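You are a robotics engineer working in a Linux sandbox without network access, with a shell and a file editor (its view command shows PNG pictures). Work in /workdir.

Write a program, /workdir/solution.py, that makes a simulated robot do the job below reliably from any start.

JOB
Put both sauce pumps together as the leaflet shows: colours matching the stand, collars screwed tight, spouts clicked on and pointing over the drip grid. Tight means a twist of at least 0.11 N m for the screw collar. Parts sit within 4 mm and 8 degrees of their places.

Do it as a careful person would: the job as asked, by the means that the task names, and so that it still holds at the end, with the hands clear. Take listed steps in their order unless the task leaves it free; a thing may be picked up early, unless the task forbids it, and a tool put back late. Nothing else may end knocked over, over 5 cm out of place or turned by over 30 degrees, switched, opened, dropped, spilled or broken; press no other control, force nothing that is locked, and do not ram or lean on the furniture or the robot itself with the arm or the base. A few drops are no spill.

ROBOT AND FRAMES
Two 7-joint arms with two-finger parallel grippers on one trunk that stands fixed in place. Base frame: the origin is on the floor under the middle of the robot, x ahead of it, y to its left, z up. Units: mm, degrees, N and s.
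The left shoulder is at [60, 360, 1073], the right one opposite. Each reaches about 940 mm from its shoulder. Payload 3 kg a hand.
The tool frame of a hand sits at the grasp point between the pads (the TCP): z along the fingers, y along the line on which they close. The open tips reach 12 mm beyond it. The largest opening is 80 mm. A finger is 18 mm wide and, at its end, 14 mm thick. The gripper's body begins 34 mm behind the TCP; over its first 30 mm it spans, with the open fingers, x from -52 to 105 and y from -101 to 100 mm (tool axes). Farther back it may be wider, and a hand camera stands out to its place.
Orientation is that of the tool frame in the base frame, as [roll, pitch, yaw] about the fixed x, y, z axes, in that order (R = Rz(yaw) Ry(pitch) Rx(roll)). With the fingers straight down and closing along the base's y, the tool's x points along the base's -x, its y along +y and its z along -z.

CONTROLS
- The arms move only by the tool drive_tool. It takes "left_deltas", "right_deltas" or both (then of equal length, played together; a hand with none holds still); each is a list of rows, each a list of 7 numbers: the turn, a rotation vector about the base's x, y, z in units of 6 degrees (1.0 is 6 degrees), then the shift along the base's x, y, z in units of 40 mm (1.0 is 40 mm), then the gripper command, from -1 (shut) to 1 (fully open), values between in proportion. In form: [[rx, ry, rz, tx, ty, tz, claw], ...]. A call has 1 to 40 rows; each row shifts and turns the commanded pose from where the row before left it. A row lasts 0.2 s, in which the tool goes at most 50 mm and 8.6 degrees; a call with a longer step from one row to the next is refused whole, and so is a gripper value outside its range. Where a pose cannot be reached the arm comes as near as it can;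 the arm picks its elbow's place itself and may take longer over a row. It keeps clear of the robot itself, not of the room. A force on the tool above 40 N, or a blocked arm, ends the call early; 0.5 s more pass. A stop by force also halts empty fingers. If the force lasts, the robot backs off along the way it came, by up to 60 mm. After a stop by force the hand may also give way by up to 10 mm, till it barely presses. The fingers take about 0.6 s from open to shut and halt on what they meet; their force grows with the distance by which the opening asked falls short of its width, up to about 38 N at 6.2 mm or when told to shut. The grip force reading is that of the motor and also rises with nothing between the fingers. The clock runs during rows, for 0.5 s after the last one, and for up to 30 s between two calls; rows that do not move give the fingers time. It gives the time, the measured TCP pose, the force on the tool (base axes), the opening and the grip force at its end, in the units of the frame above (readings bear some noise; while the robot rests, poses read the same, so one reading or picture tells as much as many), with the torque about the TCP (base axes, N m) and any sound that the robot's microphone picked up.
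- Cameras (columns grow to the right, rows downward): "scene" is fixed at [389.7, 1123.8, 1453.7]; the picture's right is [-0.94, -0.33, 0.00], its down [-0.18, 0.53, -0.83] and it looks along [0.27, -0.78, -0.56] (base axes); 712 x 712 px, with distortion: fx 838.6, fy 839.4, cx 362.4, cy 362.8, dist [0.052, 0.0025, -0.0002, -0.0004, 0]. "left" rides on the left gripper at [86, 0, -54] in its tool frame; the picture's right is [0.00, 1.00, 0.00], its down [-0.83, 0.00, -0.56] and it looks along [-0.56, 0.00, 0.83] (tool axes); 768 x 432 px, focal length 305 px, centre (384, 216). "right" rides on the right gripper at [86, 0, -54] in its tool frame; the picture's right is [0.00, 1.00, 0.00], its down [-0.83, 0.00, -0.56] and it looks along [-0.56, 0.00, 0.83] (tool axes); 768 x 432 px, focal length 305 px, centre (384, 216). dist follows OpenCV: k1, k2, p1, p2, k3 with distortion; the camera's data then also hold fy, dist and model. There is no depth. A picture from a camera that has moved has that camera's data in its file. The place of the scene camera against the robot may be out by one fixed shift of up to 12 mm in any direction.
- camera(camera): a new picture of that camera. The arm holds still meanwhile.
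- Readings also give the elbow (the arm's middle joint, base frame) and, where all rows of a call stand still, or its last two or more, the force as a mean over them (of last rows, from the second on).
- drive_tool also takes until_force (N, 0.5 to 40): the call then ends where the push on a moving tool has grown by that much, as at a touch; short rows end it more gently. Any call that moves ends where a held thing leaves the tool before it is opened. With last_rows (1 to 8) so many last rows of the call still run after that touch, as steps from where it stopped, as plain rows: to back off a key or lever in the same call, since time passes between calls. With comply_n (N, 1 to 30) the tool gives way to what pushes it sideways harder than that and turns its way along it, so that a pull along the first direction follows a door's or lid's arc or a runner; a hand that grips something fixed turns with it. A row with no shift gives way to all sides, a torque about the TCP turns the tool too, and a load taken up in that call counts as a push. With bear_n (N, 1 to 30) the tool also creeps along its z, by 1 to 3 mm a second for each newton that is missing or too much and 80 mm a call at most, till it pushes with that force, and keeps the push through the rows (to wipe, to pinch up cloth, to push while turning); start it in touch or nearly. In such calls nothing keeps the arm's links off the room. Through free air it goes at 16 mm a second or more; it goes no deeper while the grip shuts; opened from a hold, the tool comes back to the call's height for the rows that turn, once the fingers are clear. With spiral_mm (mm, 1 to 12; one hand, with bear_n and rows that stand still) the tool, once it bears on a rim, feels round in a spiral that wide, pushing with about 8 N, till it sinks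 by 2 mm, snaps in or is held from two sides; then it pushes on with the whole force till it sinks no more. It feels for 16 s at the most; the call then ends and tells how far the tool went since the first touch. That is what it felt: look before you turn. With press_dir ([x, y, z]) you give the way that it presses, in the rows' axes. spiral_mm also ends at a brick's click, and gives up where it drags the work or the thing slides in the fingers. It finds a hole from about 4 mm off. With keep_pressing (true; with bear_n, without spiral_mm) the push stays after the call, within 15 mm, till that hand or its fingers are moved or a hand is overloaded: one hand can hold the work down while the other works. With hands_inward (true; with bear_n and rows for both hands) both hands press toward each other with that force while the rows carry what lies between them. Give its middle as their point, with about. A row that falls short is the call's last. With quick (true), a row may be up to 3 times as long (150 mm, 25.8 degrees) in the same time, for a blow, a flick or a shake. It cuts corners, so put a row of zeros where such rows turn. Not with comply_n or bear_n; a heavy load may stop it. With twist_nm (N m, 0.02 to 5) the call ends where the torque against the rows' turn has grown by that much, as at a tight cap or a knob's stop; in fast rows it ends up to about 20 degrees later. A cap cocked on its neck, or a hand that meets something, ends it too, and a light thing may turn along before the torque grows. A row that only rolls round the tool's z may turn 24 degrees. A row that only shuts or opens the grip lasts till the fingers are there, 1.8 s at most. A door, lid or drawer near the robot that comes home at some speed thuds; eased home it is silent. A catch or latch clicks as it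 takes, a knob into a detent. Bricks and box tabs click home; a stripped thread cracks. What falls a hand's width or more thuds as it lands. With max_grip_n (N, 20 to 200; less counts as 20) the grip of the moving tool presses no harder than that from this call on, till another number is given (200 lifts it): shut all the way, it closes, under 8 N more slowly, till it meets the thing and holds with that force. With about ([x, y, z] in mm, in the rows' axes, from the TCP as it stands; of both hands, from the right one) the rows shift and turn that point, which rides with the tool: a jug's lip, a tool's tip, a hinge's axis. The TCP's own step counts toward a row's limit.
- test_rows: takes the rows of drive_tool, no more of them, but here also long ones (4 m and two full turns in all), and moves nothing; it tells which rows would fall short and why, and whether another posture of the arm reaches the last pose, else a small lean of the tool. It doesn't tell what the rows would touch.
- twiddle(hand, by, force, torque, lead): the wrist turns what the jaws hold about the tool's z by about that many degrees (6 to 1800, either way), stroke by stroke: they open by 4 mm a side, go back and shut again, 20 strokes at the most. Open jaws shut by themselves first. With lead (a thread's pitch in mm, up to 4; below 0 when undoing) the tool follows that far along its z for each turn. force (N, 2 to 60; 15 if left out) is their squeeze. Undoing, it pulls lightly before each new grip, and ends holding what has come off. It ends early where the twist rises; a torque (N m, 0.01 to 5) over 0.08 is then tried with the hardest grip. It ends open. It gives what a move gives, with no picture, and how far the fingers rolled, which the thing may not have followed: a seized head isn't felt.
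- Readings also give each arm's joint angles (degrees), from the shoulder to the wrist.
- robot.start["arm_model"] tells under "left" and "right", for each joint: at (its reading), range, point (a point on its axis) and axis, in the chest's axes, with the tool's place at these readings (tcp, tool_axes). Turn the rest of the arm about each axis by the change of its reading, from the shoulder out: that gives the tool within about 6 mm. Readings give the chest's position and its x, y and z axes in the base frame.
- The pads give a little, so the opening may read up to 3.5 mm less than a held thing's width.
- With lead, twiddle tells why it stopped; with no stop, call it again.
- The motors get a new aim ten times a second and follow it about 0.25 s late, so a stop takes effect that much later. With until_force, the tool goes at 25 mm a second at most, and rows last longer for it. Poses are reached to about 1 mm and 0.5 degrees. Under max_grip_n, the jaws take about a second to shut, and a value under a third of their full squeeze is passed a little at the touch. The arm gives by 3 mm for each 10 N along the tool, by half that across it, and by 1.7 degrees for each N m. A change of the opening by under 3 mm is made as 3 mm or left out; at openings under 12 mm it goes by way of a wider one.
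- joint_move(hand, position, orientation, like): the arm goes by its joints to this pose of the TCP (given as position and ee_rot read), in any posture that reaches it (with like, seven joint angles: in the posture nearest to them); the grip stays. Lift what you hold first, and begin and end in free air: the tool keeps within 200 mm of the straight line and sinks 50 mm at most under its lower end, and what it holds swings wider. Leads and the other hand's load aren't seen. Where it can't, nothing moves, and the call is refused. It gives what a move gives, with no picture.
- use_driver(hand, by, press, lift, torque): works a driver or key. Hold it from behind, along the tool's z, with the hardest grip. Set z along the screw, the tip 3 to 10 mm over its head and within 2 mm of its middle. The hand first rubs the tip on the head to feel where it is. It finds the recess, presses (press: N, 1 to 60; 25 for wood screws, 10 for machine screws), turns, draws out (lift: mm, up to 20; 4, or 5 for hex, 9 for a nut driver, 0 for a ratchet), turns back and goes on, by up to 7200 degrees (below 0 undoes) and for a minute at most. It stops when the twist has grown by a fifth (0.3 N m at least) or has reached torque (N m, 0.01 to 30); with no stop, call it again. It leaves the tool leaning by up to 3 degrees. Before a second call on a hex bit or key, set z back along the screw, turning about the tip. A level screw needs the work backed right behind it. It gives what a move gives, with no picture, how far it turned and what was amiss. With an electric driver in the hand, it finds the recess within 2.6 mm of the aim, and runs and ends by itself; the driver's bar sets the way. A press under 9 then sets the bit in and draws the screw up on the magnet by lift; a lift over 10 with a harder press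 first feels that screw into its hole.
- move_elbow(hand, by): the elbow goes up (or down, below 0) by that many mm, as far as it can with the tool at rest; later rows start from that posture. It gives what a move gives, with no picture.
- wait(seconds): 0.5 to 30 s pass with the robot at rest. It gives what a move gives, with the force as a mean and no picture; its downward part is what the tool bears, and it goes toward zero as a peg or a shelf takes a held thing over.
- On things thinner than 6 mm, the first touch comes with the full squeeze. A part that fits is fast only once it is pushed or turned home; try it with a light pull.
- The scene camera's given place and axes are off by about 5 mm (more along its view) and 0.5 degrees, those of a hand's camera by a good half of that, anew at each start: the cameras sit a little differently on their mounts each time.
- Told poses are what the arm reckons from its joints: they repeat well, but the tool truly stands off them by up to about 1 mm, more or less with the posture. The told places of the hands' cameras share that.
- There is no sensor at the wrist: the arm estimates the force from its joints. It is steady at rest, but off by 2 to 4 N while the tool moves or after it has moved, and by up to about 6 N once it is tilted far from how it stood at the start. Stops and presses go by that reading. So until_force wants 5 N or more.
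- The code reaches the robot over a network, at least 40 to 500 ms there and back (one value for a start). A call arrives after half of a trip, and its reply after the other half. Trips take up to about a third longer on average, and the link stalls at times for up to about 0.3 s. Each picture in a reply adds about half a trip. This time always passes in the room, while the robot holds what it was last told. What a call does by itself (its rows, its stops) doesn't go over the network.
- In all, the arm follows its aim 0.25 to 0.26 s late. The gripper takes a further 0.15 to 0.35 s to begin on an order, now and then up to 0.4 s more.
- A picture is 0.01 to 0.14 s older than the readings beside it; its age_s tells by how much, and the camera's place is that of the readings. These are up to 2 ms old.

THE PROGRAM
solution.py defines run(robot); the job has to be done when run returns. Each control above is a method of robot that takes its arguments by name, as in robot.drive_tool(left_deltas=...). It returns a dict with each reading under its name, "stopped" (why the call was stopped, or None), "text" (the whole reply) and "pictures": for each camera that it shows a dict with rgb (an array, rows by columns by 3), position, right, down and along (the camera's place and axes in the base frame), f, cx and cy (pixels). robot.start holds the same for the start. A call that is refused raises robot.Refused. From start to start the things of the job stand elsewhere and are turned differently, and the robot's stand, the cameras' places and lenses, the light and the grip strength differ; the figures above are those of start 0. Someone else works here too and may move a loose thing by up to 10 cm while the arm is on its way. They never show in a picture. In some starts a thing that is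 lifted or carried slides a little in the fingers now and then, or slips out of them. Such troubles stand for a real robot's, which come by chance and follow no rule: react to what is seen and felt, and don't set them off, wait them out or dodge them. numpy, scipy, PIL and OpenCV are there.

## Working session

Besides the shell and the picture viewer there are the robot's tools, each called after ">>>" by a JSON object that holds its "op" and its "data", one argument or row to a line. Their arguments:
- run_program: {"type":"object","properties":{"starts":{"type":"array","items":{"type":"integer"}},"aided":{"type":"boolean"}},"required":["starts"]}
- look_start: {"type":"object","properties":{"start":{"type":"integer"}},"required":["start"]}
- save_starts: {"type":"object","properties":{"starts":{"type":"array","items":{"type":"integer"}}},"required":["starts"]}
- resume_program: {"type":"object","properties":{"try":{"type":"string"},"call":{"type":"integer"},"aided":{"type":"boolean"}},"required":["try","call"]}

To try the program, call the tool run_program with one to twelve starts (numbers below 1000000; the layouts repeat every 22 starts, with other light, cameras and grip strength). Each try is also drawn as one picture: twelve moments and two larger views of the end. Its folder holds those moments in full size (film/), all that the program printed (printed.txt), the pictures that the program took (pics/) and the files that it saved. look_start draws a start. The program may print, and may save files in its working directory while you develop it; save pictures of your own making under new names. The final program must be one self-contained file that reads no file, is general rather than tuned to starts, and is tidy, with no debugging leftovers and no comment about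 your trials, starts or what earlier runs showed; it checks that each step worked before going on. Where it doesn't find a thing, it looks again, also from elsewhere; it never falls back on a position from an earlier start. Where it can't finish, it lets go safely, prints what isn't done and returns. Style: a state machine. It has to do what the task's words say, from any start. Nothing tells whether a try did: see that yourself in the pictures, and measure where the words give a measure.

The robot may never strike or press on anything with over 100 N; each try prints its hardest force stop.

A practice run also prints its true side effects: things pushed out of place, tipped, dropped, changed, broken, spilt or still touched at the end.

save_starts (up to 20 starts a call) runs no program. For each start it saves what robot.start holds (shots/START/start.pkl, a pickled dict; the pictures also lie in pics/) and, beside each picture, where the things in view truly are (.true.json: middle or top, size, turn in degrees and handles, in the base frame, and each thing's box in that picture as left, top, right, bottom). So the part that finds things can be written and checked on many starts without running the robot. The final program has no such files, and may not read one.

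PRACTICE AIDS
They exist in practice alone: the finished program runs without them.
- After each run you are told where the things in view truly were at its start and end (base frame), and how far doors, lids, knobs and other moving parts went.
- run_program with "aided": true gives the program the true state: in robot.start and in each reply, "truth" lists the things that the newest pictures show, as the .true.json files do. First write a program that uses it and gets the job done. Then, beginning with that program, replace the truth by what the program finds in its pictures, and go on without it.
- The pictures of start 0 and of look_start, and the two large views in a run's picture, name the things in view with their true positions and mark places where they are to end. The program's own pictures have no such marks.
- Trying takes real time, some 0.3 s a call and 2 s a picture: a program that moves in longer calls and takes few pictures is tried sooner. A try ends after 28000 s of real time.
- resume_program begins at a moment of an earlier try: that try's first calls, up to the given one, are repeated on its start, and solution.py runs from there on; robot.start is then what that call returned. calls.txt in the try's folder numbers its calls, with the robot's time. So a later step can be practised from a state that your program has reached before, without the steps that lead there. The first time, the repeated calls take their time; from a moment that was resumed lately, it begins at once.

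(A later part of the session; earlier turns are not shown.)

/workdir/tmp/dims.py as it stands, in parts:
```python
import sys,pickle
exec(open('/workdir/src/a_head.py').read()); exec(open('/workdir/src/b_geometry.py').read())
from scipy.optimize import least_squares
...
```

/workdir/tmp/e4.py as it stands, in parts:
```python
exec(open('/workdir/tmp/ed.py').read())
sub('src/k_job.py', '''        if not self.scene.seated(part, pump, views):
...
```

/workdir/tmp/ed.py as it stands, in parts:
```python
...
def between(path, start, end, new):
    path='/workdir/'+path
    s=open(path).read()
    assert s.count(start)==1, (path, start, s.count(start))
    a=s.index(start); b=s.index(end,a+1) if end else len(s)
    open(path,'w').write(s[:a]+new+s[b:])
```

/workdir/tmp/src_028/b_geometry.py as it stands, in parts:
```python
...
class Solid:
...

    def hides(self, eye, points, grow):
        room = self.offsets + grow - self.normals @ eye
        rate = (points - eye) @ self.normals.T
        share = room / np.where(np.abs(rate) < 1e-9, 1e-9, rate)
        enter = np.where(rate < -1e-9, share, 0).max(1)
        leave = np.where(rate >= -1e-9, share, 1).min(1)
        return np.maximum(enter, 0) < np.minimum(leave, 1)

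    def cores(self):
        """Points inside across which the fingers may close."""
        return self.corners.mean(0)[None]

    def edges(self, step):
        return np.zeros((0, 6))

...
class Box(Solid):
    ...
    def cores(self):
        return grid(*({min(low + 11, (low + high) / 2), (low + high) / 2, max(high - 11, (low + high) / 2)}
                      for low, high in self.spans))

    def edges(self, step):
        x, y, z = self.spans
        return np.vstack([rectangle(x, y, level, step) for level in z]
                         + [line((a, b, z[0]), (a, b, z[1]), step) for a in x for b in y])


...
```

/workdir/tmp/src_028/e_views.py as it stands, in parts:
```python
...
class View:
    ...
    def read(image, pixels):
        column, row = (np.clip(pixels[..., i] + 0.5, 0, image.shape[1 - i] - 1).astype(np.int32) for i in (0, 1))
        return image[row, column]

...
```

```bash
cd /workdir && cat src/f_finding.py; cat tmp/c5.py; cat tmp/z5.py; cat tmp/ed.py
```

```text
# --------------------------------------------------------------------------
# Finding things by their colours
# --------------------------------------------------------------------------

RANDOM = np.random.default_rng(0)
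GOOD_SUPPORT, POOR_LIKENESS = 0.78, 0.15
LEVEL = (8, 8, 0.01, 0.001, 0.001, 4)


def paint(wood=-1.0, teal=-1.0, orange=-0.7, green=-0.7, dark=-0.3, grey=-0.3, light=-0.3):
    """How much each colour speaks for a thing."""
    return np.array([0, wood, teal, orange, green, dark, grey, light], np.float32)


CHROME = paint(wood=-0.6, teal=-0.6, dark=0.7, grey=0.8, light=1.6)
STEEL = paint(dark=0.6, grey=1, light=0.6)
WHITE = paint(grey=0.4, light=1, dark=-0.6)
BLACK = paint(dark=1, grey=0.6, orange=0, light=0)
YELLOW = paint(orange=1, grey=0, light=0, dark=0)


def outline_probes(shape, count, where):
    """Random points of the shape's possible outlines, and the outward directions there."""
    eyes = 500 * unit(RANDOM.normal(size=(8, 3)))
    points = np.vstack([solid.edges(shape.step) for solid in shape.outlined]
                       + [solid.limbs(eye, shape.step) for solid in shape.outlined for eye in eyes])[:, :3]
    points = points[(shape.distance(points) > -0.5) & (where(*points.T) if where else True)]
    points = RANDOM.permutation(points)[:count]
    slopes = [shape.distance(points + 2 * axis) - shape.distance(points - 2 * axis) for axis in np.eye(3)]
    return points, unit(np.transpose(slopes))


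def random_rotations(count, rest):
    """The rest turned any way on the table; without one, upright, leaning, lying and tumbled rotations."""
    angles = RANDOM.uniform(-180, 180, (count, 3))
    if rest is not None:
        return turns(2, np.radians(angles[:, 0])) @ rest
    tilts = [np.zeros(count), RANDOM.normal(0, 15, count), RANDOM.normal(82, 10, count), angles[:, 1]]
    angles[:, 1] = np.choose(RANDOM.choice(4, count, p=(0.15, 0.2, 0.45, 0.2)), tilts)
    return Rotation.from_euler("zyz", angles, degrees=True).as_matrix()


def swivels(point, axis, step):
    return [Pose().turned(turn(axis, angle), point) for angle in range(step, 360, step)]


class Look:
    """Probe points in and around a shape, each with a vote for every colour seen there.

    Its rests are the rotations in which it stands or lies on flat ground. Its doubles are families of poses,
    in its own frame, in which the shape looks much the same."""

    def __init__(self, shape, patches, rim, levels, count=60, rests=(UPRIGHT,), loose=True, doubles=()):
        self.shape, self.levels, self.rests, self.loose, self.doubles = shape, levels, list(rests), loose, doubles
        self.votes = patches[0][0]
        groups = []
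        for colours, weight, where in patches:
            points, outward = outline_probes(shape, count, where)
            groups += [(points - rim * outward, colours, weight),
                       (points + rim * outward, -np.clip(colours, 0, 1), 0.6 * weight)]
        self.bulk = groups[0][0].mean(0)
        self.probes = np.vstack([points for points, _, _ in groups]) - self.bulk
        self.table = np.vstack([np.tile(colours, (len(points), 1)) for points, colours, _ in groups])
        self.weights = np.concatenate([np.full(len(points), weight / len(points)) for points, _, weight in groups])

    def likeness(self, places, rotations, pictures):
        """How well each pose of the bulk agrees with the pictures (pairs of a view and its open colours)."""
        points = placed(self.probes, places, rotations).astype(np.float32)
        total, count = np.zeros(points.shape[:2]), np.full(points.shape[:2], 0.5)
        for view, colours in pictures:
            seen = view.read(colours, view.project(points))
            total += self.table[np.arange(len(self.table)), seen]
            count += seen != UNKNOWN
        return (total / count) @ self.weights


class Thing:
    def __init__(self, shape, pose):
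        self.shape, self.pose = shape, pose
        self.support = self.likeness = 0.0

    def merit(self):
        return self.support + 0.5 * self.likeness

    @property
    def middle(self):
        return self.pose(self.shape.middle)

    def pieces(self):
        return [self.pose(solid.corners) for solid in self.shape.solids]


class Relief:
    """The height of what lies on the table, as a map seen from above."""
    CORNER, SIZE, CELL = np.array([300, -900]), (550, 1000), 2

    def __init__(self, things, under=None):
        self.heights = np.full(self.SIZE, TABLE, np.float32) if under is None else under.heights.copy()
        for thing in things:
            for solid in thing.shape.solids:
                self.add(thing.pose, solid)

    def cells(self, points):
        return np.clip(np.rint((points[..., :2] - self.CORNER) / self.CELL), 0, np.array(self.SIZE) - 1).astype(int)

    def add(self, pose, solid):
        cells = self.cells(pose(solid.corners))
        window = tuple(slice(low, high + 1) for low, high in zip(cells.min(0), cells.max(0)))
        normals = solid.normals @ pose.R.T
        places = np.moveaxis(np.mgrid[window], 0, -1) * self.CELL + self.CORNER - pose.p[:2]
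        rise = np.where(np.abs(normals[:, 2]) < 1e-4, 1e-4, normals[:, 2])
        levels = pose.p[2] + (solid.offsets - places @ normals[:, :2].T) / rise
        top, bottom = levels[..., rise > 0].min(-1), levels[..., rise < 0].max(-1)
        np.maximum(self.heights[window], np.where(top > bottom, top, 0), out=self.heights[window], casting="unsafe")

    def widened(self, margin):
        wide, cells = Relief([], self), round(margin / self.CELL)
        for form, passes in ((cv2.MORPH_RECT, cells // 2), (cv2.MORPH_CROSS, cells - cells // 2)):
            wide.heights = cv2.dilate(wide.heights, cv2.getStructuringElement(form, (3, 3)), iterations=passes)
        return wide

    def under(self, points):
        cells = self.cells(points)
        return self.heights[cells[..., 0], cells[..., 1]]

    def clearance(self, points):
        """How far each set of points lies above the relief at the least."""
        return (points[..., 2] - self.under(points)).min(-1)


def plan_view(pictures, votes, level, corner, size, cell):
    """The mean vote of the colours seen through each cell of a level plane."""
    total, count = np.full(size, -1.0), np.ones(size)
    grid = np.array([(0, cell, corner[0]), (cell, 0, corner[1]), (0, 0, level), (0, 0, 1)], float)
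    rows, columns = np.ogrid[:size[0], :size[1]]
    for view, colours in pictures:
        mapping = view.projection() @ grid
        seen = cv2.warpPerspective(colours, mapping, size[::-1], flags=cv2.INTER_NEAREST | cv2.WARP_INVERSE_MAP)
        seen[mapping[2, 0] * columns + mapping[2, 1] * rows + mapping[2, 2] < 20] = UNKNOWN
        total += votes[seen]
        count += seen != UNKNOWN
    return total / count


def likely_places(look, pictures, low, high, count):
    """The places within the bounds where the most of the thing's colour gathers."""
    cell = 2 if look.shape.radius < 50 else 4
    size = tuple(int(n) for n in (high - low) / cell)
    width = np.ptp(look.shape.corners, axis=0)[:2].min() / cell
    votes = np.max([ndimage.gaussian_filter(plan_view(pictures, look.votes, level, low, size, cell), width / 3)
                    for level in look.levels], 0)
    peaks = np.argwhere((votes == ndimage.maximum_filter(votes, int(width + 20 / cell))) & (votes > -0.4))
    return low + cell * peaks[np.argsort(-votes[tuple(peaks.T)])[:count]]


def ball_blob(pictures, middle):
    """Where near the given middle a ball mirrors the room (its rim mirrors the ground), and how plainly."""
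    cell, half, reach = 0.5, 48, 16
    votes = plan_view(pictures, paint(wood=-0.4, dark=0.7, grey=1, light=1), middle[2] + 1.4,
                      middle[:2] - half * cell, (2 * half + 1,) * 2, cell)
    blobs = ndimage.gaussian_filter(votes, 4 / cell) - ndimage.gaussian_filter(votes, 8 / cell)
    blobs = blobs[half - reach:half + reach + 1, half - reach:half + reach + 1]
    offset = np.array(np.unravel_index(blobs.argmax(), blobs.shape)) - reach
    return middle + cell * np.append(offset, 0), blobs.max() * (np.abs(offset).max() < reach)


def climb(rate, places, rotations, shift, spread, climbers=8, rounds=18):
    """Improves the best of many poses by random steps of shrinking size."""
    merits = rate(places, rotations)
    best = np.argsort(-merits)[:climbers]
    places, rotations, merits = places[best], rotations[best], merits[best]
    for size in np.geomspace(1, 0.2, rounds):
        steps = size * RANDOM.normal(size=(16 * climbers, 6)) * (RANDOM.random((16 * climbers, 6)) < 0.6)
        turned = Rotation.from_rotvec(steps[:, 3:] * spread, degrees=True).as_matrix() @ np.tile(rotations, (16, 1, 1))
        moved = np.tile(places, (16, 1)) + steps[:, :3] * shift
        tried = rate(moved, turned)
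        best = tried.reshape(16, -1).argmax(0) * climbers + np.arange(climbers)
        better = tried[best] > merits
        places[better], rotations[better], merits[better] = (v[best][better] for v in (moved, turned, tried))
    order = np.argsort(-merits)
    return places[order], rotations[order], merits[order]


def poses_near(look, place, pictures, ground, rest):
    """The distinct poses on the ground near the place, in this rest or in any, that agree best with the colours."""
    shape, loose = look.shape, rest is None
    corners = shape.corners - look.bulk

    def height(places, rotations):
        return ground.clearance(placed(corners, places, rotations))

    def rate(places, rotations):
        return (look.likeness(places, rotations, pictures)
                - 0.01 * np.maximum(np.abs(height(places, rotations)) - 3, 0))

    rotations = random_rotations(700, rest)
    places = np.append(place, 0) + RANDOM.normal(0, 0.2 * shape.radius, (len(rotations), 3))
    places[:, 2] -= height(places, rotations)
    found = climb(rate, places, rotations, (0.08 * shape.radius + 1) * np.array([1, 1, loose]),
                  np.array([9, 9, 14] if loose else [0, 0, 6]))
    poses = []
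    for place, rotation, merit in zip(*found):
        pose = Pose(place - rotation @ look.bulk, rotation)
        if merit > found[2][0] - 0.2 and all(mismatch(shape, pose, other) > 3 for other in poses):
            poses.append(pose)
    return poses[:4]


def mismatch(shape, pose, other):
    """How far a shape at one pose stands out of itself at another."""
    return shape.distance(other.local(pose(shape.corners))).max()


def open_colours(views, explained, table=None):
    """Pairs of a view and its colours, without the fingers, the explained things and what lies off the table."""
    pictures = []
    for view in views:
        closed = view.blind | view.silhouette([piece for thing in explained for piece in thing.pieces()], 3)
        if table is not None:
            closed |= ~view.silhouette([table], -3)
        pictures.append((view, np.where(closed, UNKNOWN, view.colours).astype(np.uint8)))
    return pictures


def nearest_pictures(pictures, point, count=9):
    ranges = [np.linalg.norm(view.camera.p - point) + 1000 * view.read(view.blind, view.project(point))
              for view, _ in pictures]
    return [pictures[i] for i in np.argsort(ranges)[:count] if ranges[i] < 900]


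def likeness_of(look, pose, pictures):
    return float(look.likeness(pose(look.bulk)[None], pose.R[None], pictures)[0])


def twins(look, thing, pictures):
    """The likeliest of the poses that differ from the thing's by quarter turns, and the upright one."""
    bulk, rotation = thing.pose(look.bulk), thing.pose.R
    if not look.loose:
        return [thing.pose.turned(turn(Z, 180), thing.middle)]
    rotations = rotation @ Rotation.create_group("O").as_matrix()
    likeness = look.likeness(np.tile(bulk, (len(rotations), 1)), rotations, pictures)
    chosen = [*rotations[np.argsort(-likeness)[:5]], align(thing.pose.axis + 1e-3 * X, Z) @ rotation]
    return [Pose(bulk - rotation @ look.bulk, rotation) for rotation in chosen]


def recognise(look, place, pictures, known, ground):
    """The thing near the place whose colours and outline agree best with the pictures."""
    pictures = nearest_pictures(pictures, np.append(place, MAT + 20))
    views = [view for view, _ in pictures]
    spread = np.array([5, 5, 3, 8, 8, 8] if look.loose else LEVEL)
    widths = (9, 6, 4, 3, 2) if look.shape.radius > 50 else (5, 3, 2, 2)

    def fitted(pose):
        thing = Thing(look.shape, pose)
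        fit([Freedom([thing], spread)], views, known, widths)
        thing.support = edge_support(thing, views, known)
        corners = thing.pose(look.shape.corners)
        sunk = (np.minimum(ground.under(corners), MAT) - corners[:, 2]).max()
        thing.likeness = likeness_of(look, thing.pose, pictures) - 0.03 * max(sunk - 4, 0)
        return thing

    poses = poses_near(look, place, pictures, ground, None if look.loose else UPRIGHT)
    best = max(map(fitted, poses), key=Thing.merit)
    if best.support < GOOD_SUPPORT and best.likeness > POOR_LIKENESS:
        poses = [pose for rest in look.rests for pose in poses_near(look, place, pictures, ground, rest)]
        best = max(best, *map(fitted, poses + twins(look, best, pictures)), key=Thing.merit)
    for family in look.doubles if best.likeness > 0 else ():
        double = best_fit(look.shape, [best.pose @ pose for pose in family], spread, Pose(look.bulk), views, known)
        best = max(best, fitted(double.pose), key=Thing.merit)
    for _ in range(6 * look.loose):
        if best.support > GOOD_SUPPORT or best.likeness < POOR_LIKENESS:
            break
        shaken = Pose(best.middle) @ nudge(RANDOM.normal(size=6) * np.minimum(spread, (3, 3, 2, 8, 8, 8)))
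        best = max(best, fitted(shaken @ Pose(-best.middle) @ best.pose), key=Thing.merit)
    return best


def recognise_ball(look, place, pictures, known, ground):
    """The ball near the place, on whichever of the levels around it agrees best with the pictures."""
    pictures = nearest_pictures(pictures, np.append(place, MAT))
    balls = []
    for level in np.unique(np.rint(ground.under(np.append(place, 0) + circle(0 * Z, Z, 6, 4)[:, :3]))):
        middle, _ = ball_blob(pictures, np.append(place, level) + BALL.middle)
        balls.append(Thing(BALL, Pose(middle - BALL.middle)))
        balls[-1].support = edge_support(balls[-1], [view for view, _ in pictures], known)
        balls[-1].likeness = likeness_of(look, balls[-1].pose, pictures)
    return max(balls, key=Thing.merit)


def largest_patch(pictures, votes, threshold, bridge):
    """The convex outline of the largest patch of the given colours at the table's height."""
    low, cell = np.array([400, -700]), 4
    mask = ndimage.binary_opening(plan_view(pictures, votes, TABLE, low, (250, 450), cell) > threshold, iterations=3)
    patches, _ = ndimage.label(ndimage.binary_dilation(mask, iterations=bridge // cell))
    cells = np.argwhere(mask & (patches == np.bincount(patches[mask], minlength=1).argmax()))
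    if not len(cells):
        return None
    hull = low + cell * cv2.approxPolyDP(cv2.convexHull(cells.astype(np.int32)), 1.5, True)[:, 0]
    return np.column_stack([hull, np.full(len(hull), TABLE)])


def find_table(pictures):
    return largest_patch(pictures, paint(wood=1, teal=1, dark=-1, grey=-1, light=-1), 0.15, 32)


def find_leaflet(pictures):
    """The leaflet's lower edge is the long side of the white patch that faces the robot."""
    outline = largest_patch(pictures, paint(light=1, grey=1, dark=0, orange=0), 0.3, 4)
    if outline is None:
        return None
    sides = np.roll(outline, -1, 0) - outline
    front = np.argmin(sides[:, 1])
    pose = Pose(outline[front] + sides[front] / 2, turn(Z, heading(sides[front])))
    leaflet = Thing(LEAFLET, pose @ Pose(-LEAFLET.corners[:, 1].min() * Y))
    fit([Freedom([leaflet], LEVEL)], [view for view, _ in pictures], [], (12, 8, 5, 3))
    return leaflet


def find_rack(pictures, look, place):
    """The rack at the place: either of the mirror images, any way round."""
    pictures = nearest_pictures(pictures, np.append(place, MAT))
    views = [view for view, _ in pictures]
    pose = poses_near(look, place, pictures, Relief([]), UPRIGHT)[0]
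    racks = [Thing(shape, pose @ Pose(rotation=turn(Z, angle))) for shape in RACKS for angle in (0, 90, 180, 270)]
    for rack in racks:
        fit([Freedom([rack], LEVEL)], views, [], (12, 8, 5, 3))
        rack.support = edge_support(rack, views, [])
    return max(racks, key=Thing.merit)
# coverage of natural rest poses
exec(open('/workdir/tmp/p1.py').read().split("if __name__")[0])
def up(t,h): return align(turn(Z,h)@turn(Y,t)@Z+1e-6*X,Z)
RESTS={'jar':[(0,0),(90,0),(90,90),(180,0)],'barrel':[(73.3,0),(68.7,90),(129.8,0),(140.8,90),(180,0)],'spout':[(0,0),(171.6,90),(90,9),(90,171)],'collar':[(0,0),(90,0),(180,0)],'plunger':[(94.2,0),(0,0)],'spring':[(90,0),(0,0)],'ball':[(0,0)]}
KD=dict(jar=JARS[0],barrel=BARRELS,spout=SPOUTS[0],collar=COLLARS,plunger=PLUNGERS,spring=SPRINGS,ball=BALLS)
def lean(R): return round(angle_between(-R[:,2],Z))
def case(a):
    name,rest,seed=a; kind=KD[name]; rng=np.random.default_rng(seed)
    sc=undump(pickle.load(open(f'/workdir/tmp/scene{seed%22}.pkl','rb')))
    for step in LEAFLET_STEPS[:kind.step]:
        for k,pump in zip(step,sc.pumps):
            c=[p for p in sc.loose if p.kind is k]
            if c: sc.loose.remove(c[0]); c[0].pose=pump.seat(k.home); pump.parts[k]=c[0]
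    part=[p for p in sc.loose if p.kind is kind][0]; pump=sc.pumps[0]; rel=Relief(sc.things(part)); home=part.middle
    for _ in range(3000):
        R=turn(Z,rng.uniform(0,360))@up(*rest); s=rng.uniform(0,1); xy=(home*s+(1-s)*pump.seat(0).p)+rng.normal(0,50,3); xy[2]=0
        pts=xy+(np.vstack([kind.shape.corners,kind.shape.edges[:,:3]])-kind.shape.middle)@R.T; h=rel.under(pts)
        if np.ptp(h)<.1 and h.max()<749 and xy[0]>620: break
    part.pose=Pose(xy+(h.max()-pts[:,2].min())*Z-R@kind.shape.middle,R); first=part.middle; globals().update(SC=sc,PART=part); msg=''; t0=time.time()
    for leg in range(6):
        tr=sc.next_transfer([part],pump,[]) if kind not in JARS else sc.plan(part,pump)
        if tr is None or not np.isfinite(tr.cost):
            su=Surroundings(sc.things(part)); rg=best_rough_grips(part,su,[]); near=min((t.shape.distance(t.pose.local(part.pose(part.shape.corners))).min(),getattr(getattr(t,'kind',0),'name','stand' if t is sc.stand else 'leaf')) for t in sc.things(part) if t.shape not in RACKS)
            msg+=f'FAIL take{part.taking_cost(sc.things(part)):.0f} rough{len(rg)} stops{len(stopovers(part,rests_for(part,True),su,sc.table))} near{near[0]:.0f}{near[1][-6:]} at{sc.stand.pose.local(part.middle)}'; break
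        if tr.part is not part: msg+='['+tr.part.kind.name[-3:]+']'
        msg+=f"{tr.hand[0]}{lean(tr.tool.R)}"+'~'*tr.grip.rough
        if tr.stopover is None: break
        msg+=f">T{angle_between(tr.stopover.axis,Z):.0f},"; tr.part.pose=tr.stopover
    else: msg+='LOOP'
    return name,rest,seed,first,msg,time.time()-t0
if __name__=='__main__':
    from multiprocessing import Pool
    names=[a for a in sys.argv[1:] if not a.isdigit()] or RESTS; n=int(([a for a in sys.argv[1:] if a.isdigit()]+[10])[0])
    with Pool(2) as p:
        for name in names:
            for rest in RESTS[name]:
                R=p.map(case,[(name,rest,s) for s in range(n)],1)
                bad=[r for r in R if 'FAIL' in r[4] or 'LOOP' in r[4]]
                print(name,rest,f'{len(bad)}/{n} bad',[(r[2],r[3][:2].round().tolist(),r[4]) for r in bad[:5]],'ok:',[r[4] for r in R if r not in bad][:4] if False else [r[4] for r in R if 'FAIL' not in r[4] and 'LOOP' not in r[4]][:0],f'{max(r[5] for r in R):.0f}s',flush=True)
exec(open('/workdir/tmp/ov.py').read())
def undump(d):
    sc=Scene(); sc.table=d['table']; sc.racks=[Thing(RACKS[i],Pose(p,R)) for i,p,R in d['racks']]; sc.stand=Thing(STAND,Pose(*d['stand']))
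    sc.leaflets=[Thing(LEAFLET,Pose(*x)) for x in d['leaf']]; sc.loose=[Part(KINDS[n],Pose(p,R)) for n,p,R in d['loose']]
    sc.pumps=[Pump(sc.stand,x) for x in span(POCKET_X)]; return sc
if len(sys.argv)>1:
  for L in list(range(22))[int(sys.argv[1])::2]:
    sc=undump(pickle.load(open(f'/workdir/tmp/scene{L}.pkl','rb')))
    for part in sc.loose:
        staying = sc.racks + [sc.stand] + [o for o in sc.loose if o is not part and o.kind.step >= part.kind.step]
        later=staying+sc.foreseen(part.kind); p0=part.pose
        a,b=part.taking_cost(staying),part.taking_cost(later)
        if b>2:
            res=[]
            for d in ((1.5,0),(-1.5,0),(0,1.5),(0,-1.5)):
                part.pose=p0.shifted(np.r_[d,0]); res.append((round(float(part.taking_cost(staying)),1),round(float(part.taking_cost(later)),1)))
            part.pose=p0
            print(L,part.kind.name,part.middle,round(angle_between(p0.axis,Z)),(round(float(a),1),round(float(b),1)),res,flush=True)
def sub(path, old, new, count=1):
    path='/workdir/'+path
    s=open(path).read()
    assert s.count(old)>=1, (path, old)
    assert count!=1 or s.count(old)==1, (path, old, s.count(old))
    open(path,'w').write(s.replace(old,new))
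def between(path, start, end, new):
    path='/workdir/'+path
    s=open(path).read()
    assert s.count(start)==1, (path, start, s.count(start))
    a=s.index(start); b=s.index(end,a+1) if end else len(s)
    open(path,'w').write(s[:a]+new+s[b:])
```

```bash
cd /workdir && cat tmp/ov.py; cat tmp/p1.py | head -30; cat build.py; cat src/d_kinematics.py; cat src/j_arm.py; nproc; free -m
```

```text
"""offline access to the overlays' pickles"""
import sys,glob,pickle,re,types,os
os.environ['OMP_NUM_THREADS']='1'; os.environ['OPENBLAS_NUM_THREADS']='1'
src=''.join(open(f).read() for f in sorted(glob.glob('/workdir/src/*.py')))
def log(*a): pass
exec(compile(src,'src','exec'))
np.set_printoptions(precision=1,suppress=True,linewidth=200)
KINDS={k.name:k for k in SEARCH_ORDER}
def load(run,n):
    d=pickle.load(open(f'/workdir/runs/{run}/ov/{int(n):03d}.pkl','rb'))
    rgb=cv2.imdecode(d['rgb'],1)[...,::-1]
    told,tool=Pose(*d['told']),Pose(*d['tool'])
    pic=dict(rgb=rgb,f=d['f'],cx=d['c'][0]+.5,cy=d['c'][1]+.5,position=told.p,right=told.R[:,0],down=told.R[:,1],along=told.R[:,2])
    m=Correction([3,3,5,.3,.3,.3]); m.pose=Pose(*d['mount'])
    v=View(pic,m,tool.inverse()@told,d['gap']); v.rgb=rgb; v.truth=d['truth']; v.held=d['held'] and Pose(*d['held']); v.table=d['table']
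    things=[]
    for name,p,R in d['things']:
        things.append(Part(KINDS[name],Pose(p,R)) if name in KINDS else Thing(dict(stand=STAND,leaflet=LEAFLET,rack0=RACKS[0],rack1=RACKS[1])[name],Pose(p,R)))
    return v,things
def crop(v,point,half=30,size=150,things=(),others=()):
    u=v.project(np.array(point,float)); s=size/(2*half)
    M=np.array([[s,0,size/2-s*u[0]],[0,s,size/2-s*u[1]]],float)
    im=cv2.warpAffine(np.ascontiguousarray(v.rgb[...,::-1]),M,(size,size),flags=cv2.INTER_CUBIC)
    for t,col in zip(things,[(255,255,0),(0,0,255),(0,255,0)]*5):
        e=t.pose(t.shape.outline(t.pose.local(v.camera.p))[:,:3]); e=e[v.visible(e,[o for o in others if o is not t])]
        for q in v.project(e)@M[:,:2].T+M[:,2]: cv2.circle(im,(int(q[0]+.5),int(q[1]+.5)),0,col,-1)
    return im
def sheet(ims,cols,labels=None):
    ims=list(ims)
    for im,l in zip(ims,labels or []): cv2.putText(im,str(l),(2,11),0,0.38,(0,255,255),1)
    while len(ims)%cols: ims.append(ims[0]*0)
    cv2.imwrite('/workdir/tmp/m.png',np.vstack([np.hstack(ims[i:i+cols]) for i in range(0,len(ims),cols)]))
def lines(pattern,runs):
    for f in sorted(glob.glob(f'/workdir/runs/{runs}/log.txt')):
        for l in open(f):
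            if re.search(pattern,l): yield f.split('/')[-2],l,[int(x) for x in re.findall(r'<(\d+)>',l)]
def vec(l,key='@'): return np.array(re.search(re.escape(key)+r'\[([^\]]*)\]',l).group(1).split(),float)
def nearest(things,p,name=None): return min((t for t in things if isinstance(t,Part) and (name is None or t.kind.name==name)),key=lambda t:np.linalg.norm(t.middle-p))
import json
def raw(run,call,gap=80):
    """the view taken by that call"""
    calls=[int(l.split()[0]) for l in open(f'/workdir/runs/{run}/calls.txt') if l.split()[-1]=='camera']
    files=sorted(glob.glob(f'/workdir/runs/{run}/pics/*.png'),key=lambda f:int(os.path.basename(f).split('_')[0]))[3:]
    f=files[calls.index(call)]; hand=f.split('_')[-1][:-4]; pic=json.load(open(f[:-3]+'json')); pic['rgb']=cv2.imread(f)[...,::-1]
    for o in sorted(glob.glob(f'/workdir/runs/{run}/ov/*.pkl')):
        if hand in files[int(os.path.basename(o)[:3])-1]: break
    d=pickle.load(open(o,'rb')); m=Correction([3,3,5,.3,.3,.3]); m.pose=Pose(*d['mount'])
    v=View(pic,m,Pose(*d['tool']).inverse()@Pose(*d['told']),gap); v.rgb=pic['rgb']; return v
def cams(run,a,b): return [c for c in (int(l.split()[0]) for l in open(f'/workdir/runs/{run}/calls.txt') if l.split()[-1]=='camera') if a<c<=b]
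def scene_of(run,n):
    v,things=load(run,n); sc=Scene(); sc.table=v.table
    sc.racks=[t for t in things if t.shape in RACKS]; sc.leaflets=[t for t in things if t.shape is LEAFLET]; sc.stand=[t for t in things if t.shape is STAND][0]
    sc.pumps=[Pump(sc.stand,x) for x in span(POCKET_X)]
    for t in things[:-1] if v.held else things:
        if isinstance(t,Part):
            q=sc.stand.pose.local(t.pose.p); on=[p for p in sc.pumps if np.hypot(q[0]-p.x,q[1]-POCKET_Y)<9]
            if on: on[0].parts[t.kind]=t
            else: sc.loose.append(t)
    return sc
# cache scenes from the surveys
import os; os.environ['OMP_NUM_THREADS']='1'; os.environ['OPENBLAS_NUM_THREADS']='1'
import sys,time,pickle; sys.path.insert(0,'/workdir/tmp')
from sv import *
def log(*a): pass
for f in ('a_head','b_geometry','c_shapes','d_kinematics','e_views','f_finding','g_kinds','h_planning','i_scene'): exec(open(f'/workdir/src/{f}.py').read())
cv2.setNumThreads(1); np.set_printoptions(precision=1,suppress=True,linewidth=170)
def toolpose(r,h): return Pose(r[h+'_position'],Rotation.from_euler('xyz',r[h+'_ee_rot'],degrees=True).as_matrix())
def mkviews(S):
    mounts={h:Correction([3,3,5,.3,.3,.3]) for h in HANDS}; cit={}
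    for v in S: cit.setdefault(v['hand'],toolpose(v['reply'],v['hand']).inverse()@camera_pose(v['pic']))
    return [View(v['pic'],mounts[v['hand']],cit[v['hand']],v['reply'][v['hand']+'_finger_gap']) for v in S]
def dump(sc): return dict(table=sc.table,racks=[(RACKS.index(t.shape),t.pose.p,t.pose.R) for t in sc.racks],stand=(sc.stand.pose.p,sc.stand.pose.R),leaf=[(t.pose.p,t.pose.R) for t in sc.leaflets],loose=[(t.kind.name,t.pose.p,t.pose.R) for t in sc.loose])
KN={k.name:k for k in SEARCH_ORDER}
def undump(d):
    sc=Scene(); sc.table=d['table']; sc.racks=[Thing(RACKS[i],Pose(p,R)) for i,p,R in d['racks']]; sc.stand=Thing(STAND,Pose(*d['stand']))
    sc.leaflets=[Thing(LEAFLET,Pose(*x)) for x in d['leaf']]; sc.loose=[Part(KN[n],Pose(p,R)) for n,p,R in d['loose']]
    sc.pumps=[Pump(sc.stand,x) for x in span(POCKET_X)]; return sc
if __name__=='__main__':
  for s in map(int,sys.argv[1:]):
    t0=time.time(); S=load(s); T=truths(S); V=mkviews(S); sc=Scene(); sc.furnish(V)
    for k in SEARCH_ORDER: sc.find(k,V)
    bad=[]
    for p in sc.loose:
        tr=min((x for x in T if p.kind.name in x['name']),key=lambda x:np.linalg.norm(x['centre']-p.middle)); d=p.middle-tr['centre']
        tl=angle_between(p.pose.axis,Z); dt=min(abs(tl-tr['tilt']),abs(180-tl-tr['tilt']) if p.kind is SPRINGS else 999)*(p.kind is not BALLS)
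        if np.linalg.norm(d)>2 or dt>3: bad.append((p.kind.name,d,round(tl),tr['tilt']))
    print(s,len(sc.loose),[k.name for k in SEARCH_ORDER if sc.missing(k)],bad,round(time.time()-t0),flush=True)
    pickle.dump(dump(sc),open(f'/workdir/tmp/scene{s%22}.pkl','wb'))
import glob,sys,re
src=''.join(open(f).read() for f in sorted(glob.glob('/workdir/src/*.py')))
if 'final' in sys.argv:
    src=''.join(l for l in src.splitlines(True) if not re.match(r'\s*log\(',l))
else:
    src="import os; os.environ['OMP_NUM_THREADS']='1'; os.environ['OPENBLAS_NUM_THREADS']='1'\n"+src+open('/workdir/dev.py').read()
compile(src,'solution.py','exec'); open('/workdir/solution.py','w').write(src); print(len(src.splitlines()),'lines')


# --------------------------------------------------------------------------
# The arms' kinematics
# --------------------------------------------------------------------------

SHOULDERS = {"left": np.array([60.0, 360, 1073]), "right": np.array([60.0, -360, 1073])}
JOINT_SIGNS = {"left": np.array([-1, 1, -1, 1, -1, 1, -1]), "right": np.ones(7)}
JOINT_RANGES = np.array([(-164, 164), (-99, 99), (-164, 164), (6, 174), (-164, 164), (-33, 179), (-209, 119)])
UPPER_ARM, FOREARM, WRIST = np.array([(82.5, 0, 316), (-82.5, 0, 384), (-88, 0, 207)])
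LONGEST_STRETCH = 715.0
DOWN = np.diag([-1.0, 1, -1])


def turns(axis, radians):
    """A stack of rotations about the y (1) or the z (2) axis."""
    i, j = (axis + 1) % 3, (axis + 2) % 3
    out = np.zeros(np.shape(radians) + (3, 3))
    out[..., axis, axis] = 1
    out[..., i, i] = out[..., j, j] = np.cos(radians)
    out[..., j, i] = np.sin(radians)
    out[..., i, j] = -out[..., j, i]
    return out


def forward(hand, joints):
    """Elbows, wrists, the wrists' hinge axes and the tool's places and rotations for rows of joint angles."""
    q = np.radians(joints * JOINT_SIGNS[hand]).T
    upper = turns(2, q[0]) @ turns(1, q[1]) @ turns(2, q[2])
    lower = upper @ turns(1, q[3])
    end = lower @ turns(2, q[4]) @ turns(1, q[5])
    elbow = SHOULDERS[hand] + upper @ UPPER_ARM
    wrist = elbow + lower @ FOREARM
    return elbow, wrist, end[..., 1], wrist + end @ WRIST, end @ turns(2, q[6])


def postures(hand, places, rotations):
    """For each tool pose the most comfortable joint angles and their strain (infinite if out of reach)."""
    rolls = np.radians(np.arange(-199, 110, 4.0)) * JOINT_SIGNS[hand][6]
    reach = np.einsum("nij,ni->nj", rotations, places - SHOULDERS[hand])
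    wrist = np.einsum("kij,nj->nki", turns(2, rolls), reach) - WRIST
    stretch = np.linalg.norm(wrist, axis=2)
    a, b = np.linalg.norm(UPPER_ARM), np.linalg.norm(FOREARM)
    slant, bend = np.arctan2(UPPER_ARM[0], UPPER_ARM[2]), np.arctan2(FOREARM[0], FOREARM[2])
    q4 = slant - bend + np.arccos(np.clip((stretch ** 2 - a * a - b * b) / (2 * a * b), -1, 1))
    side, ahead = a * np.sin(slant - q4) + FOREARM[0], a * np.cos(slant - q4) + FOREARM[2]
    pose, roll = np.nonzero((stretch < LONGEST_STRETCH) & (np.abs(wrist[..., 1]) < np.abs(side)))
    pose, roll = np.tile(pose, 2), np.tile(roll, 2)
    wrist, stretch, q4, side, ahead = (v[pose, roll] for v in (wrist, stretch, q4, side, ahead))
    q5 = np.arcsin(-wrist[:, 1] / side)
    q5[len(q5) // 2:] = np.pi - q5[len(q5) // 2:]
    q6 = np.arctan2(side * np.cos(q5), ahead) - np.arctan2(wrist[:, 0], wrist[:, 2])
    upper = rotations[pose] @ turns(2, -rolls[roll]) @ turns(1, -q6) @ turns(2, -q5) @ turns(1, -q4)
    flip = np.where(upper[:, 2, 0] > 0, -1, 1)
    joints = wrap(np.degrees(np.stack([np.arctan2(flip * upper[:, 1, 2], flip * upper[:, 0, 2]),
                                       flip * np.arccos(np.clip(upper[:, 2, 2], -1, 1)),
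                                       np.arctan2(flip * upper[:, 2, 1], -flip * upper[:, 2, 0]),
                                       q4, q5, q6, q6], 1)))
    joints[:, 6] = np.degrees(rolls[roll])
    joints *= JOINT_SIGNS[hand]
    room = np.minimum(joints - JOINT_RANGES[:, 0], JOINT_RANGES[:, 1] - joints)
    strain = (4 * upper[:, 2, 1] ** 2 + (joints[:, 2] / 120) ** 2 + (joints[:, 4] / 90) ** 2
              + (np.maximum(stretch - 670, 0) / 35) ** 4 + (np.maximum(28 - room, 0) ** 2).sum(1) / 500)
    strain[(room.min(1) < 8) | (upper[:, 2] @ UPPER_ARM < -100)] = np.inf
    order = np.argsort(-strain)
    best, least = np.zeros((len(places), 7)), np.full(len(places), np.inf)
    best[pose[order]], least[pose[order]] = joints[order], strain[order]
    return best, least


def posture(hand, pose):
    joints, strain = postures(hand, pose.p[None], pose.R[None])
    return joints[0] if np.isfinite(strain[0]) else None


# --------------------------------------------------------------------------
# One arm with its gripper and camera
# --------------------------------------------------------------------------

TOUCH_FORCE = 6
PARKING = {"left": Pose((430, 650, 1030), turn(Z, 30) @ DOWN), "right": Pose((430, -650, 1030), turn(Z, -30) @ DOWN)}


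class Arm:
    def __init__(self, robot, hand):
        self.robot, self.hand, self.reply = robot, hand, robot.start
        self.camera_in_tool = self.pose.inverse() @ camera_pose(robot.start["pictures"][hand])
        self.mount = Correction([3, 3, 5, 0.3, 0.3, 0.3])
        self.opening, self.load, self.snaps, self.slipped = WIDE_OPEN, None, 0, False

    def reading(self, name):
        return np.array(self.reply[f"{self.hand}_{name}"], float)

    @property
    def pose(self):
        return Pose(self.reading("position"),
                    Rotation.from_euler("xyz", self.reading("ee_rot"), degrees=True).as_matrix())

    @property
    def joints(self):
        return self.reading("joint angles")

    @property
    def gap(self):
        return float(self.reading("finger_gap"))

    def call(self, control, **arguments):
        """Gives an order; tells whether it ran to its end."""
        try:
            self.reply = control(**arguments)
        except self.robot.Refused as refusal:
            raise Refusal(f"the {self.hand} arm refused an order: {refusal}") from refusal
        self.snaps += "snap" in self.reply["text"]
        self.slipped |= "held thing left" in self.reply["text"]
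        return not self.reply["stopped"]

    def look(self):
        picture = self.robot.camera(camera=self.hand)["pictures"][self.hand]
        return View(picture, self.mount, self.camera_in_tool, self.gap)

    def slide(self, shift, spin=np.zeros(3), step=12, **options):
        count = int(np.clip(np.ceil(max(np.linalg.norm(shift) / step, np.linalg.norm(spin) / 4)), 1, 40))
        row = np.r_[spin / count / 6, shift / count / 40, self.opening / 40 - 1].tolist()
        return self.call(self.robot.drive_tool, **{f"{self.hand}_deltas": [row] * count}, **options)

    def move(self, target, **options):
        start = self.pose
        return self.slide(target.p - start.p, rotation_vector(target.R @ start.R.T), **options)

    def approach(self, target):
        """Moves slowly, stopping at a touch; tells whether the target was reached."""
        for _ in range(2):
            self.move(target, step=5, until_force=TOUCH_FORCE)
            log("  approach", self.pose.p - target.p, self.reading("contact_force"), self.reply["stopped"])
            if np.linalg.norm(self.pose.p - target.p) < 2:
                return True
        return False

    def lower(self, shifts):
        """Goes down by the shifts in turn. One touch may be a graze; the second ends the way."""
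        touches = 0
        for shift in shifts:
            while touches < 2:
                height = self.pose.p[2]
                if self.slide(shift, step=4, until_force=TOUCH_FORCE):
                    break
                log("  touch", self.pose.p, self.reading("contact_force"))
                touches += 1
                shift = shift * max(1 - (self.pose.p[2] - height) / shift[2], 0.1)

    def grip(self, opening, force=25):
        self.opening = min(opening, WIDE_OPEN)
        self.slide(np.zeros(3), max_grip_n=force)

    def twiddle(self, degrees, torque, pitch):
        """Turns what lies between the fingers; tells whether the twist rose to the torque."""
        self.call(self.robot.twiddle, hand=self.hand, by=degrees, force=20, torque=torque,
                  lead=float(np.sign(degrees)) * pitch)
        return "torque asked" in self.reply["text"]

    def within_reach(self, pose):
        """The pose, drawn toward the shoulder as far as it takes, and the joint angles for it."""
        inward = unit((SHOULDERS[self.hand] - pose.p) * (1, 1, 0))
        for pull in range(0, 200, 10):
            joints = posture(self.hand, pose.shifted(pull * inward))
            if joints is not None:
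                return pose.shifted(pull * inward), joints
        raise Setback(f"the {self.hand} arm does not reach that far")

    def swing(self, goal, splits=3):
        """Goes to the joint angles, in shorter legs where the arm refuses the whole way."""
        _, _, _, (place,), (rotation,) = forward(self.hand, goal[None])
        angles = Rotation.from_matrix(rotation).as_euler("xyz", degrees=True)
        try:
            return self.call(self.robot.joint_move, hand=self.hand, position=place.tolist(),
                             orientation=angles.tolist(), like=goal.tolist())
        except Refusal:
            log("  refused", splits, self.joints, goal)
            if not splits:
                raise
        return self.swing((self.joints + goal) / 2, splits - 1) and self.swing(goal, splits - 1)

    def travel(self, target, surroundings):
        """Goes to the target over the top of all things."""
        carried = [self.load.held(self.load.part.shape.corners)] if self.load else []
        points = np.vstack([finger_points(self.gap), PALM] + carried)
        level, arrived = CRUISE, True
        for _ in range(10):
            lows = [pose(points)[:, 2].min() for pose in (self.pose, target)]
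            if lows[0] < level - 5:
                arrived = self.move(self.within_reach(self.pose.shifted((level - lows[0]) * Z))[0], step=20)
            _, joints = self.within_reach(target.shifted(max(level - lows[1], 0) * Z))
            room = surroundings.path_room(self.hand, self.joints, joints, points)
            if room > 10 or not arrived:
                break
            level = max(level, min(lows)) + 16 - room
        else:
            raise Setback(f"the {self.hand} arm finds no free way")
        arrived = arrived and self.swing(joints)
        log("  travel", self.hand, self.pose.p, level, self.joints, np.abs(self.joints - joints).max(), self.reply["stopped"])
        if arrived and np.linalg.norm(self.pose.p - target.p) > 4:
            arrived = self.move(target)
        if not arrived:
            raise Setback(f"the {self.hand} arm was stopped on its way")

    def park(self, surroundings):
        if np.linalg.norm(self.pose.p - PARKING[self.hand].p) > 20:
            self.travel(PARKING[self.hand], surroundings)
2
               total        used        free      shared  buff/cache   available
Mem:            3984         356        3652          13         198        3627
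Swap:              0           0           0
```

```bash
cd /workdir && python build.py && timeout 560 python tmp/c5.py 10 2>&1 | cut -c1-420 | tee tmp/c5_before.txt
```

```text
2335 lines
jar (0, 0) 0/10 bad [] ok: [] 3s
jar (90, 0) 0/10 bad [] ok: [] 3s
jar (90, 90) 0/10 bad [] ok: [] 4s
jar (180, 0) 1/10 bad [(6, [976.0, 525.0], 'FAIL takeinf rough104 stops330 near79barrel at[ 359.4 -172.2   45. ]')] ok: [] 5s
barrel (73.3, 0) 0/10 bad [] ok: [] 4s
barrel (68.7, 90) 0/10 bad [] ok: [] 5s
barrel (129.8, 0) 0/10 bad [] ok: [] 11s
barrel (140.8, 90) 0/10 bad [] ok: [] 9s
barrel (180, 0) 0/10 bad [] ok: [] 14s
spout (0, 0) 1/10 bad [(7, [707.0, 199.0], 'FAIL takeinf rough129 stops275 near0stand at[ 33.3 -43.6  17. ]')] ok: [] 1s
spout (171.6, 90) 0/10 bad [] ok: [] 8s
spout (90, 9) 0/10 bad [] ok: [] 5s
spout (90, 171) 0/10 bad [] ok: [] 5s
collar (0, 0) 1/10 bad [(7, [848.0, 105.0], 'FAIL takeinf rough144 stops104 near0stand at[-113.7   40.1    9.3]')] ok: [] 5s
collar (90, 0) 0/10 bad [] ok: [] 33s
collar (180, 0) 1/10 bad [(7, [848.0, 105.0], 'FAIL takeinf rough144 stops200 near0stand at[-113.7   40.1    9.3]')] ok: [] 150s
plunger (94.2, 0) 0/10 bad [] ok: [] 21s
plunger (0, 0) 0/10 bad [] ok: [] 0s
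spring (90, 0) 0/10 bad [] ok: [] 36s
spring (0, 0) 0/10 bad [] ok: [] 4s
ball (0, 0) 0/10 bad [] ok: [] 5s
```

```bash
cd /workdir
cat > tmp/e.py <<'E'
exec(open('/workdir/tmp/ed.py').read())
between('src/b_geometry.py','    def hides(self, eye, points, grow):\n        room','    def edges(self, step):\n        return np.zeros','''    def chords(self, starts, ways, grow=0):
        """Where straight lines enter the solid and leave it, in multiples of their ways from their starts."""
        rate = ways @ self.normals.T
        share = (self.offsets + grow - starts @ self.normals.T) / np.where(np.abs(rate) < 1e-9, 1e-9, rate)
        return np.where(rate < -1e-9, share, -np.inf).max(-1), np.where(rate >= -1e-9, share, np.inf).min(-1)

    def hides(self, eye, points, grow):
        enter, leave = self.chords(eye, points - eye, grow)
        return np.maximum(enter, 0) < np.minimum(leave, 1)

''')
between('src/b_geometry.py','    def cores(self):\n        return grid','    def edges','')
between('src/b_geometry.py','    def cores(self):\n        return np.linspace','    def edges','')
E
python tmp/e.py; grep -n "cores" src/*.py; grep -n -i "rough" runs/028_start266/log.txt runs/028_start271/log.txt | cut -c1-260; grep -n "found.*sesame oil jar" runs/028_start266/log.txt runs/028_start271/log.txt | cut -c1-220
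```

```text
src/g_kinds.py:44:        for core in np.vstack([solid.cores() for solid in shape.outlined]):
runs/028_start266/log.txt:127:238 #123 plan sesame oil jar@[855.  799.8 799.1] T168.1 left 20.78 [24.5 12.9 13.4] 150.89 32.49 ROUGH 79.28 [ 669.4 -131.9  844.6]
runs/028_start266/log.txt:139:259 #129 plan sesame oil jar@[855.1 800.  798.5] T169.9 left 11.90 [-18.6   0.9   7.1] 131.76 52.82 ROUGH 80.00 [639.5 -53.  776. ]
runs/028_start266/log.txt:186:362 #186 plan sesame oil jar@[856.3 789.8 768. ] T90.0 left 12.53 [-18.7  30.6  70.1] 74.89 30.00 ROUGH 79.20 [ 684.5 -131.   776. ]
runs/028_start266/log.txt:203:398 #203 plan sesame oil jar@[859.6 817.6 790.2] T170.6 left 13.61 [ -0.4 -27.8  11.6] 125.64 45.00 ROUGH 73.49 [639.5 -53.  783. ]
runs/028_start271/log.txt:68:151 #68 plan sesame oil jar@[907.8 293.8 767.9] T90.1 left 11.37 [ 19.  -29.9  22.7] 94.81 10.00 ROUGH 76.21 [684. 249. 768.]
runs/028_start271/log.txt:87:199 #87 plan sesame oil jar@[934.3 305.  768. ] T90.0 left 11.82 [-18.9 -31.3  65.7] 83.31 15.00 ROUGH 79.74 [684. 249. 768.]
runs/028_start271/log.txt:160:386 #162 plan sesame oil jar@[964.3 314.4 768.3] T89.9 left 15.05 [ 18.8 -27.2  14.9] 108.31 30.00 ROUGH 74.47 [684. 249. 768.]
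runs/028_start266/log.txt:26:61 #44 found sesame oil jar@[905.3 658.4 793. ] T0.0 0.76 0.58
runs/028_start266/log.txt:88:182 #107 found sesame oil jar@[856.4 790.  768. ] T90.0 0.70 0.48
runs/028_start266/log.txt:97:196 #111 found sesame oil jar@[856.7 789.5 767.9] T89.8 0.73 0.59
runs/028_start266/log.txt:106:210 #115 found sesame oil jar@[856.8 789.6 768. ] T89.9 0.74 0.55
runs/028_start266/log.txt:115:224 #119 found sesame oil jar@[856.8 789.5 768. ] T89.9 0.73 0.57
runs/028_start266/log.txt:125:238 #123 found sesame oil jar@[855.  799.8 799.1] T168.1 0.55 0.39
runs/028_start266/log.txt:137:259 #129 found sesame oil jar@[855.1 800.  798.5] T169.9 0.58 0.39
runs/028_start266/log.txt:150:281 #138 found sesame oil jar@[856.7 789.4 767.9] T90.2 0.73 0.59
runs/028_start266/log.txt:184:362 #186 found sesame oil jar@[856.3 789.8 768. ] T90.0 0.71 0.48
runs/028_start266/log.txt:201:398 #203 found sesame oil jar@[859.6 817.6 790.2] T170.6 0.56 0.38
runs/028_start271/log.txt:26:79 #44 found sesame oil jar@[840.5 336.9 789.7] T7.7 0.80 0.60
runs/028_start271/log.txt:66:151 #68 found sesame oil jar@[907.8 293.8 767.9] T90.1 0.71 0.61
runs/028_start271/log.txt:85:199 #87 found sesame oil jar@[934.3 305.  768. ] T90.0 0.66 0.59
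runs/028_start271/log.txt:105:251 #106 found sesame oil jar@[964.8 314.6 768.1] T90.1 0.71 0.54
runs/028_start271/log.txt:114:266 #110 found sesame oil jar@[965.  314.9 768. ] T90.0 0.74 0.45
runs/028_start271/log.txt:124:282 #114 found sesame oil jar@[964.6 314.7 768. ] T90.0 0.71 0.55
runs/028_start271/log.txt:158:386 #162 found sesame oil jar@[964.3 314.4 768.3] T89.9 0.72 0.62
runs/028_start271/log.txt:175:429 #179 found sesame oil jar@[992.4 315.9 797.8] T171.1 0.57 0.52
runs/028_start271/log.txt:208:519 #225 found sesame oil jar@[1004.   319.6  768.3] T90.0 0.70 0.49
```

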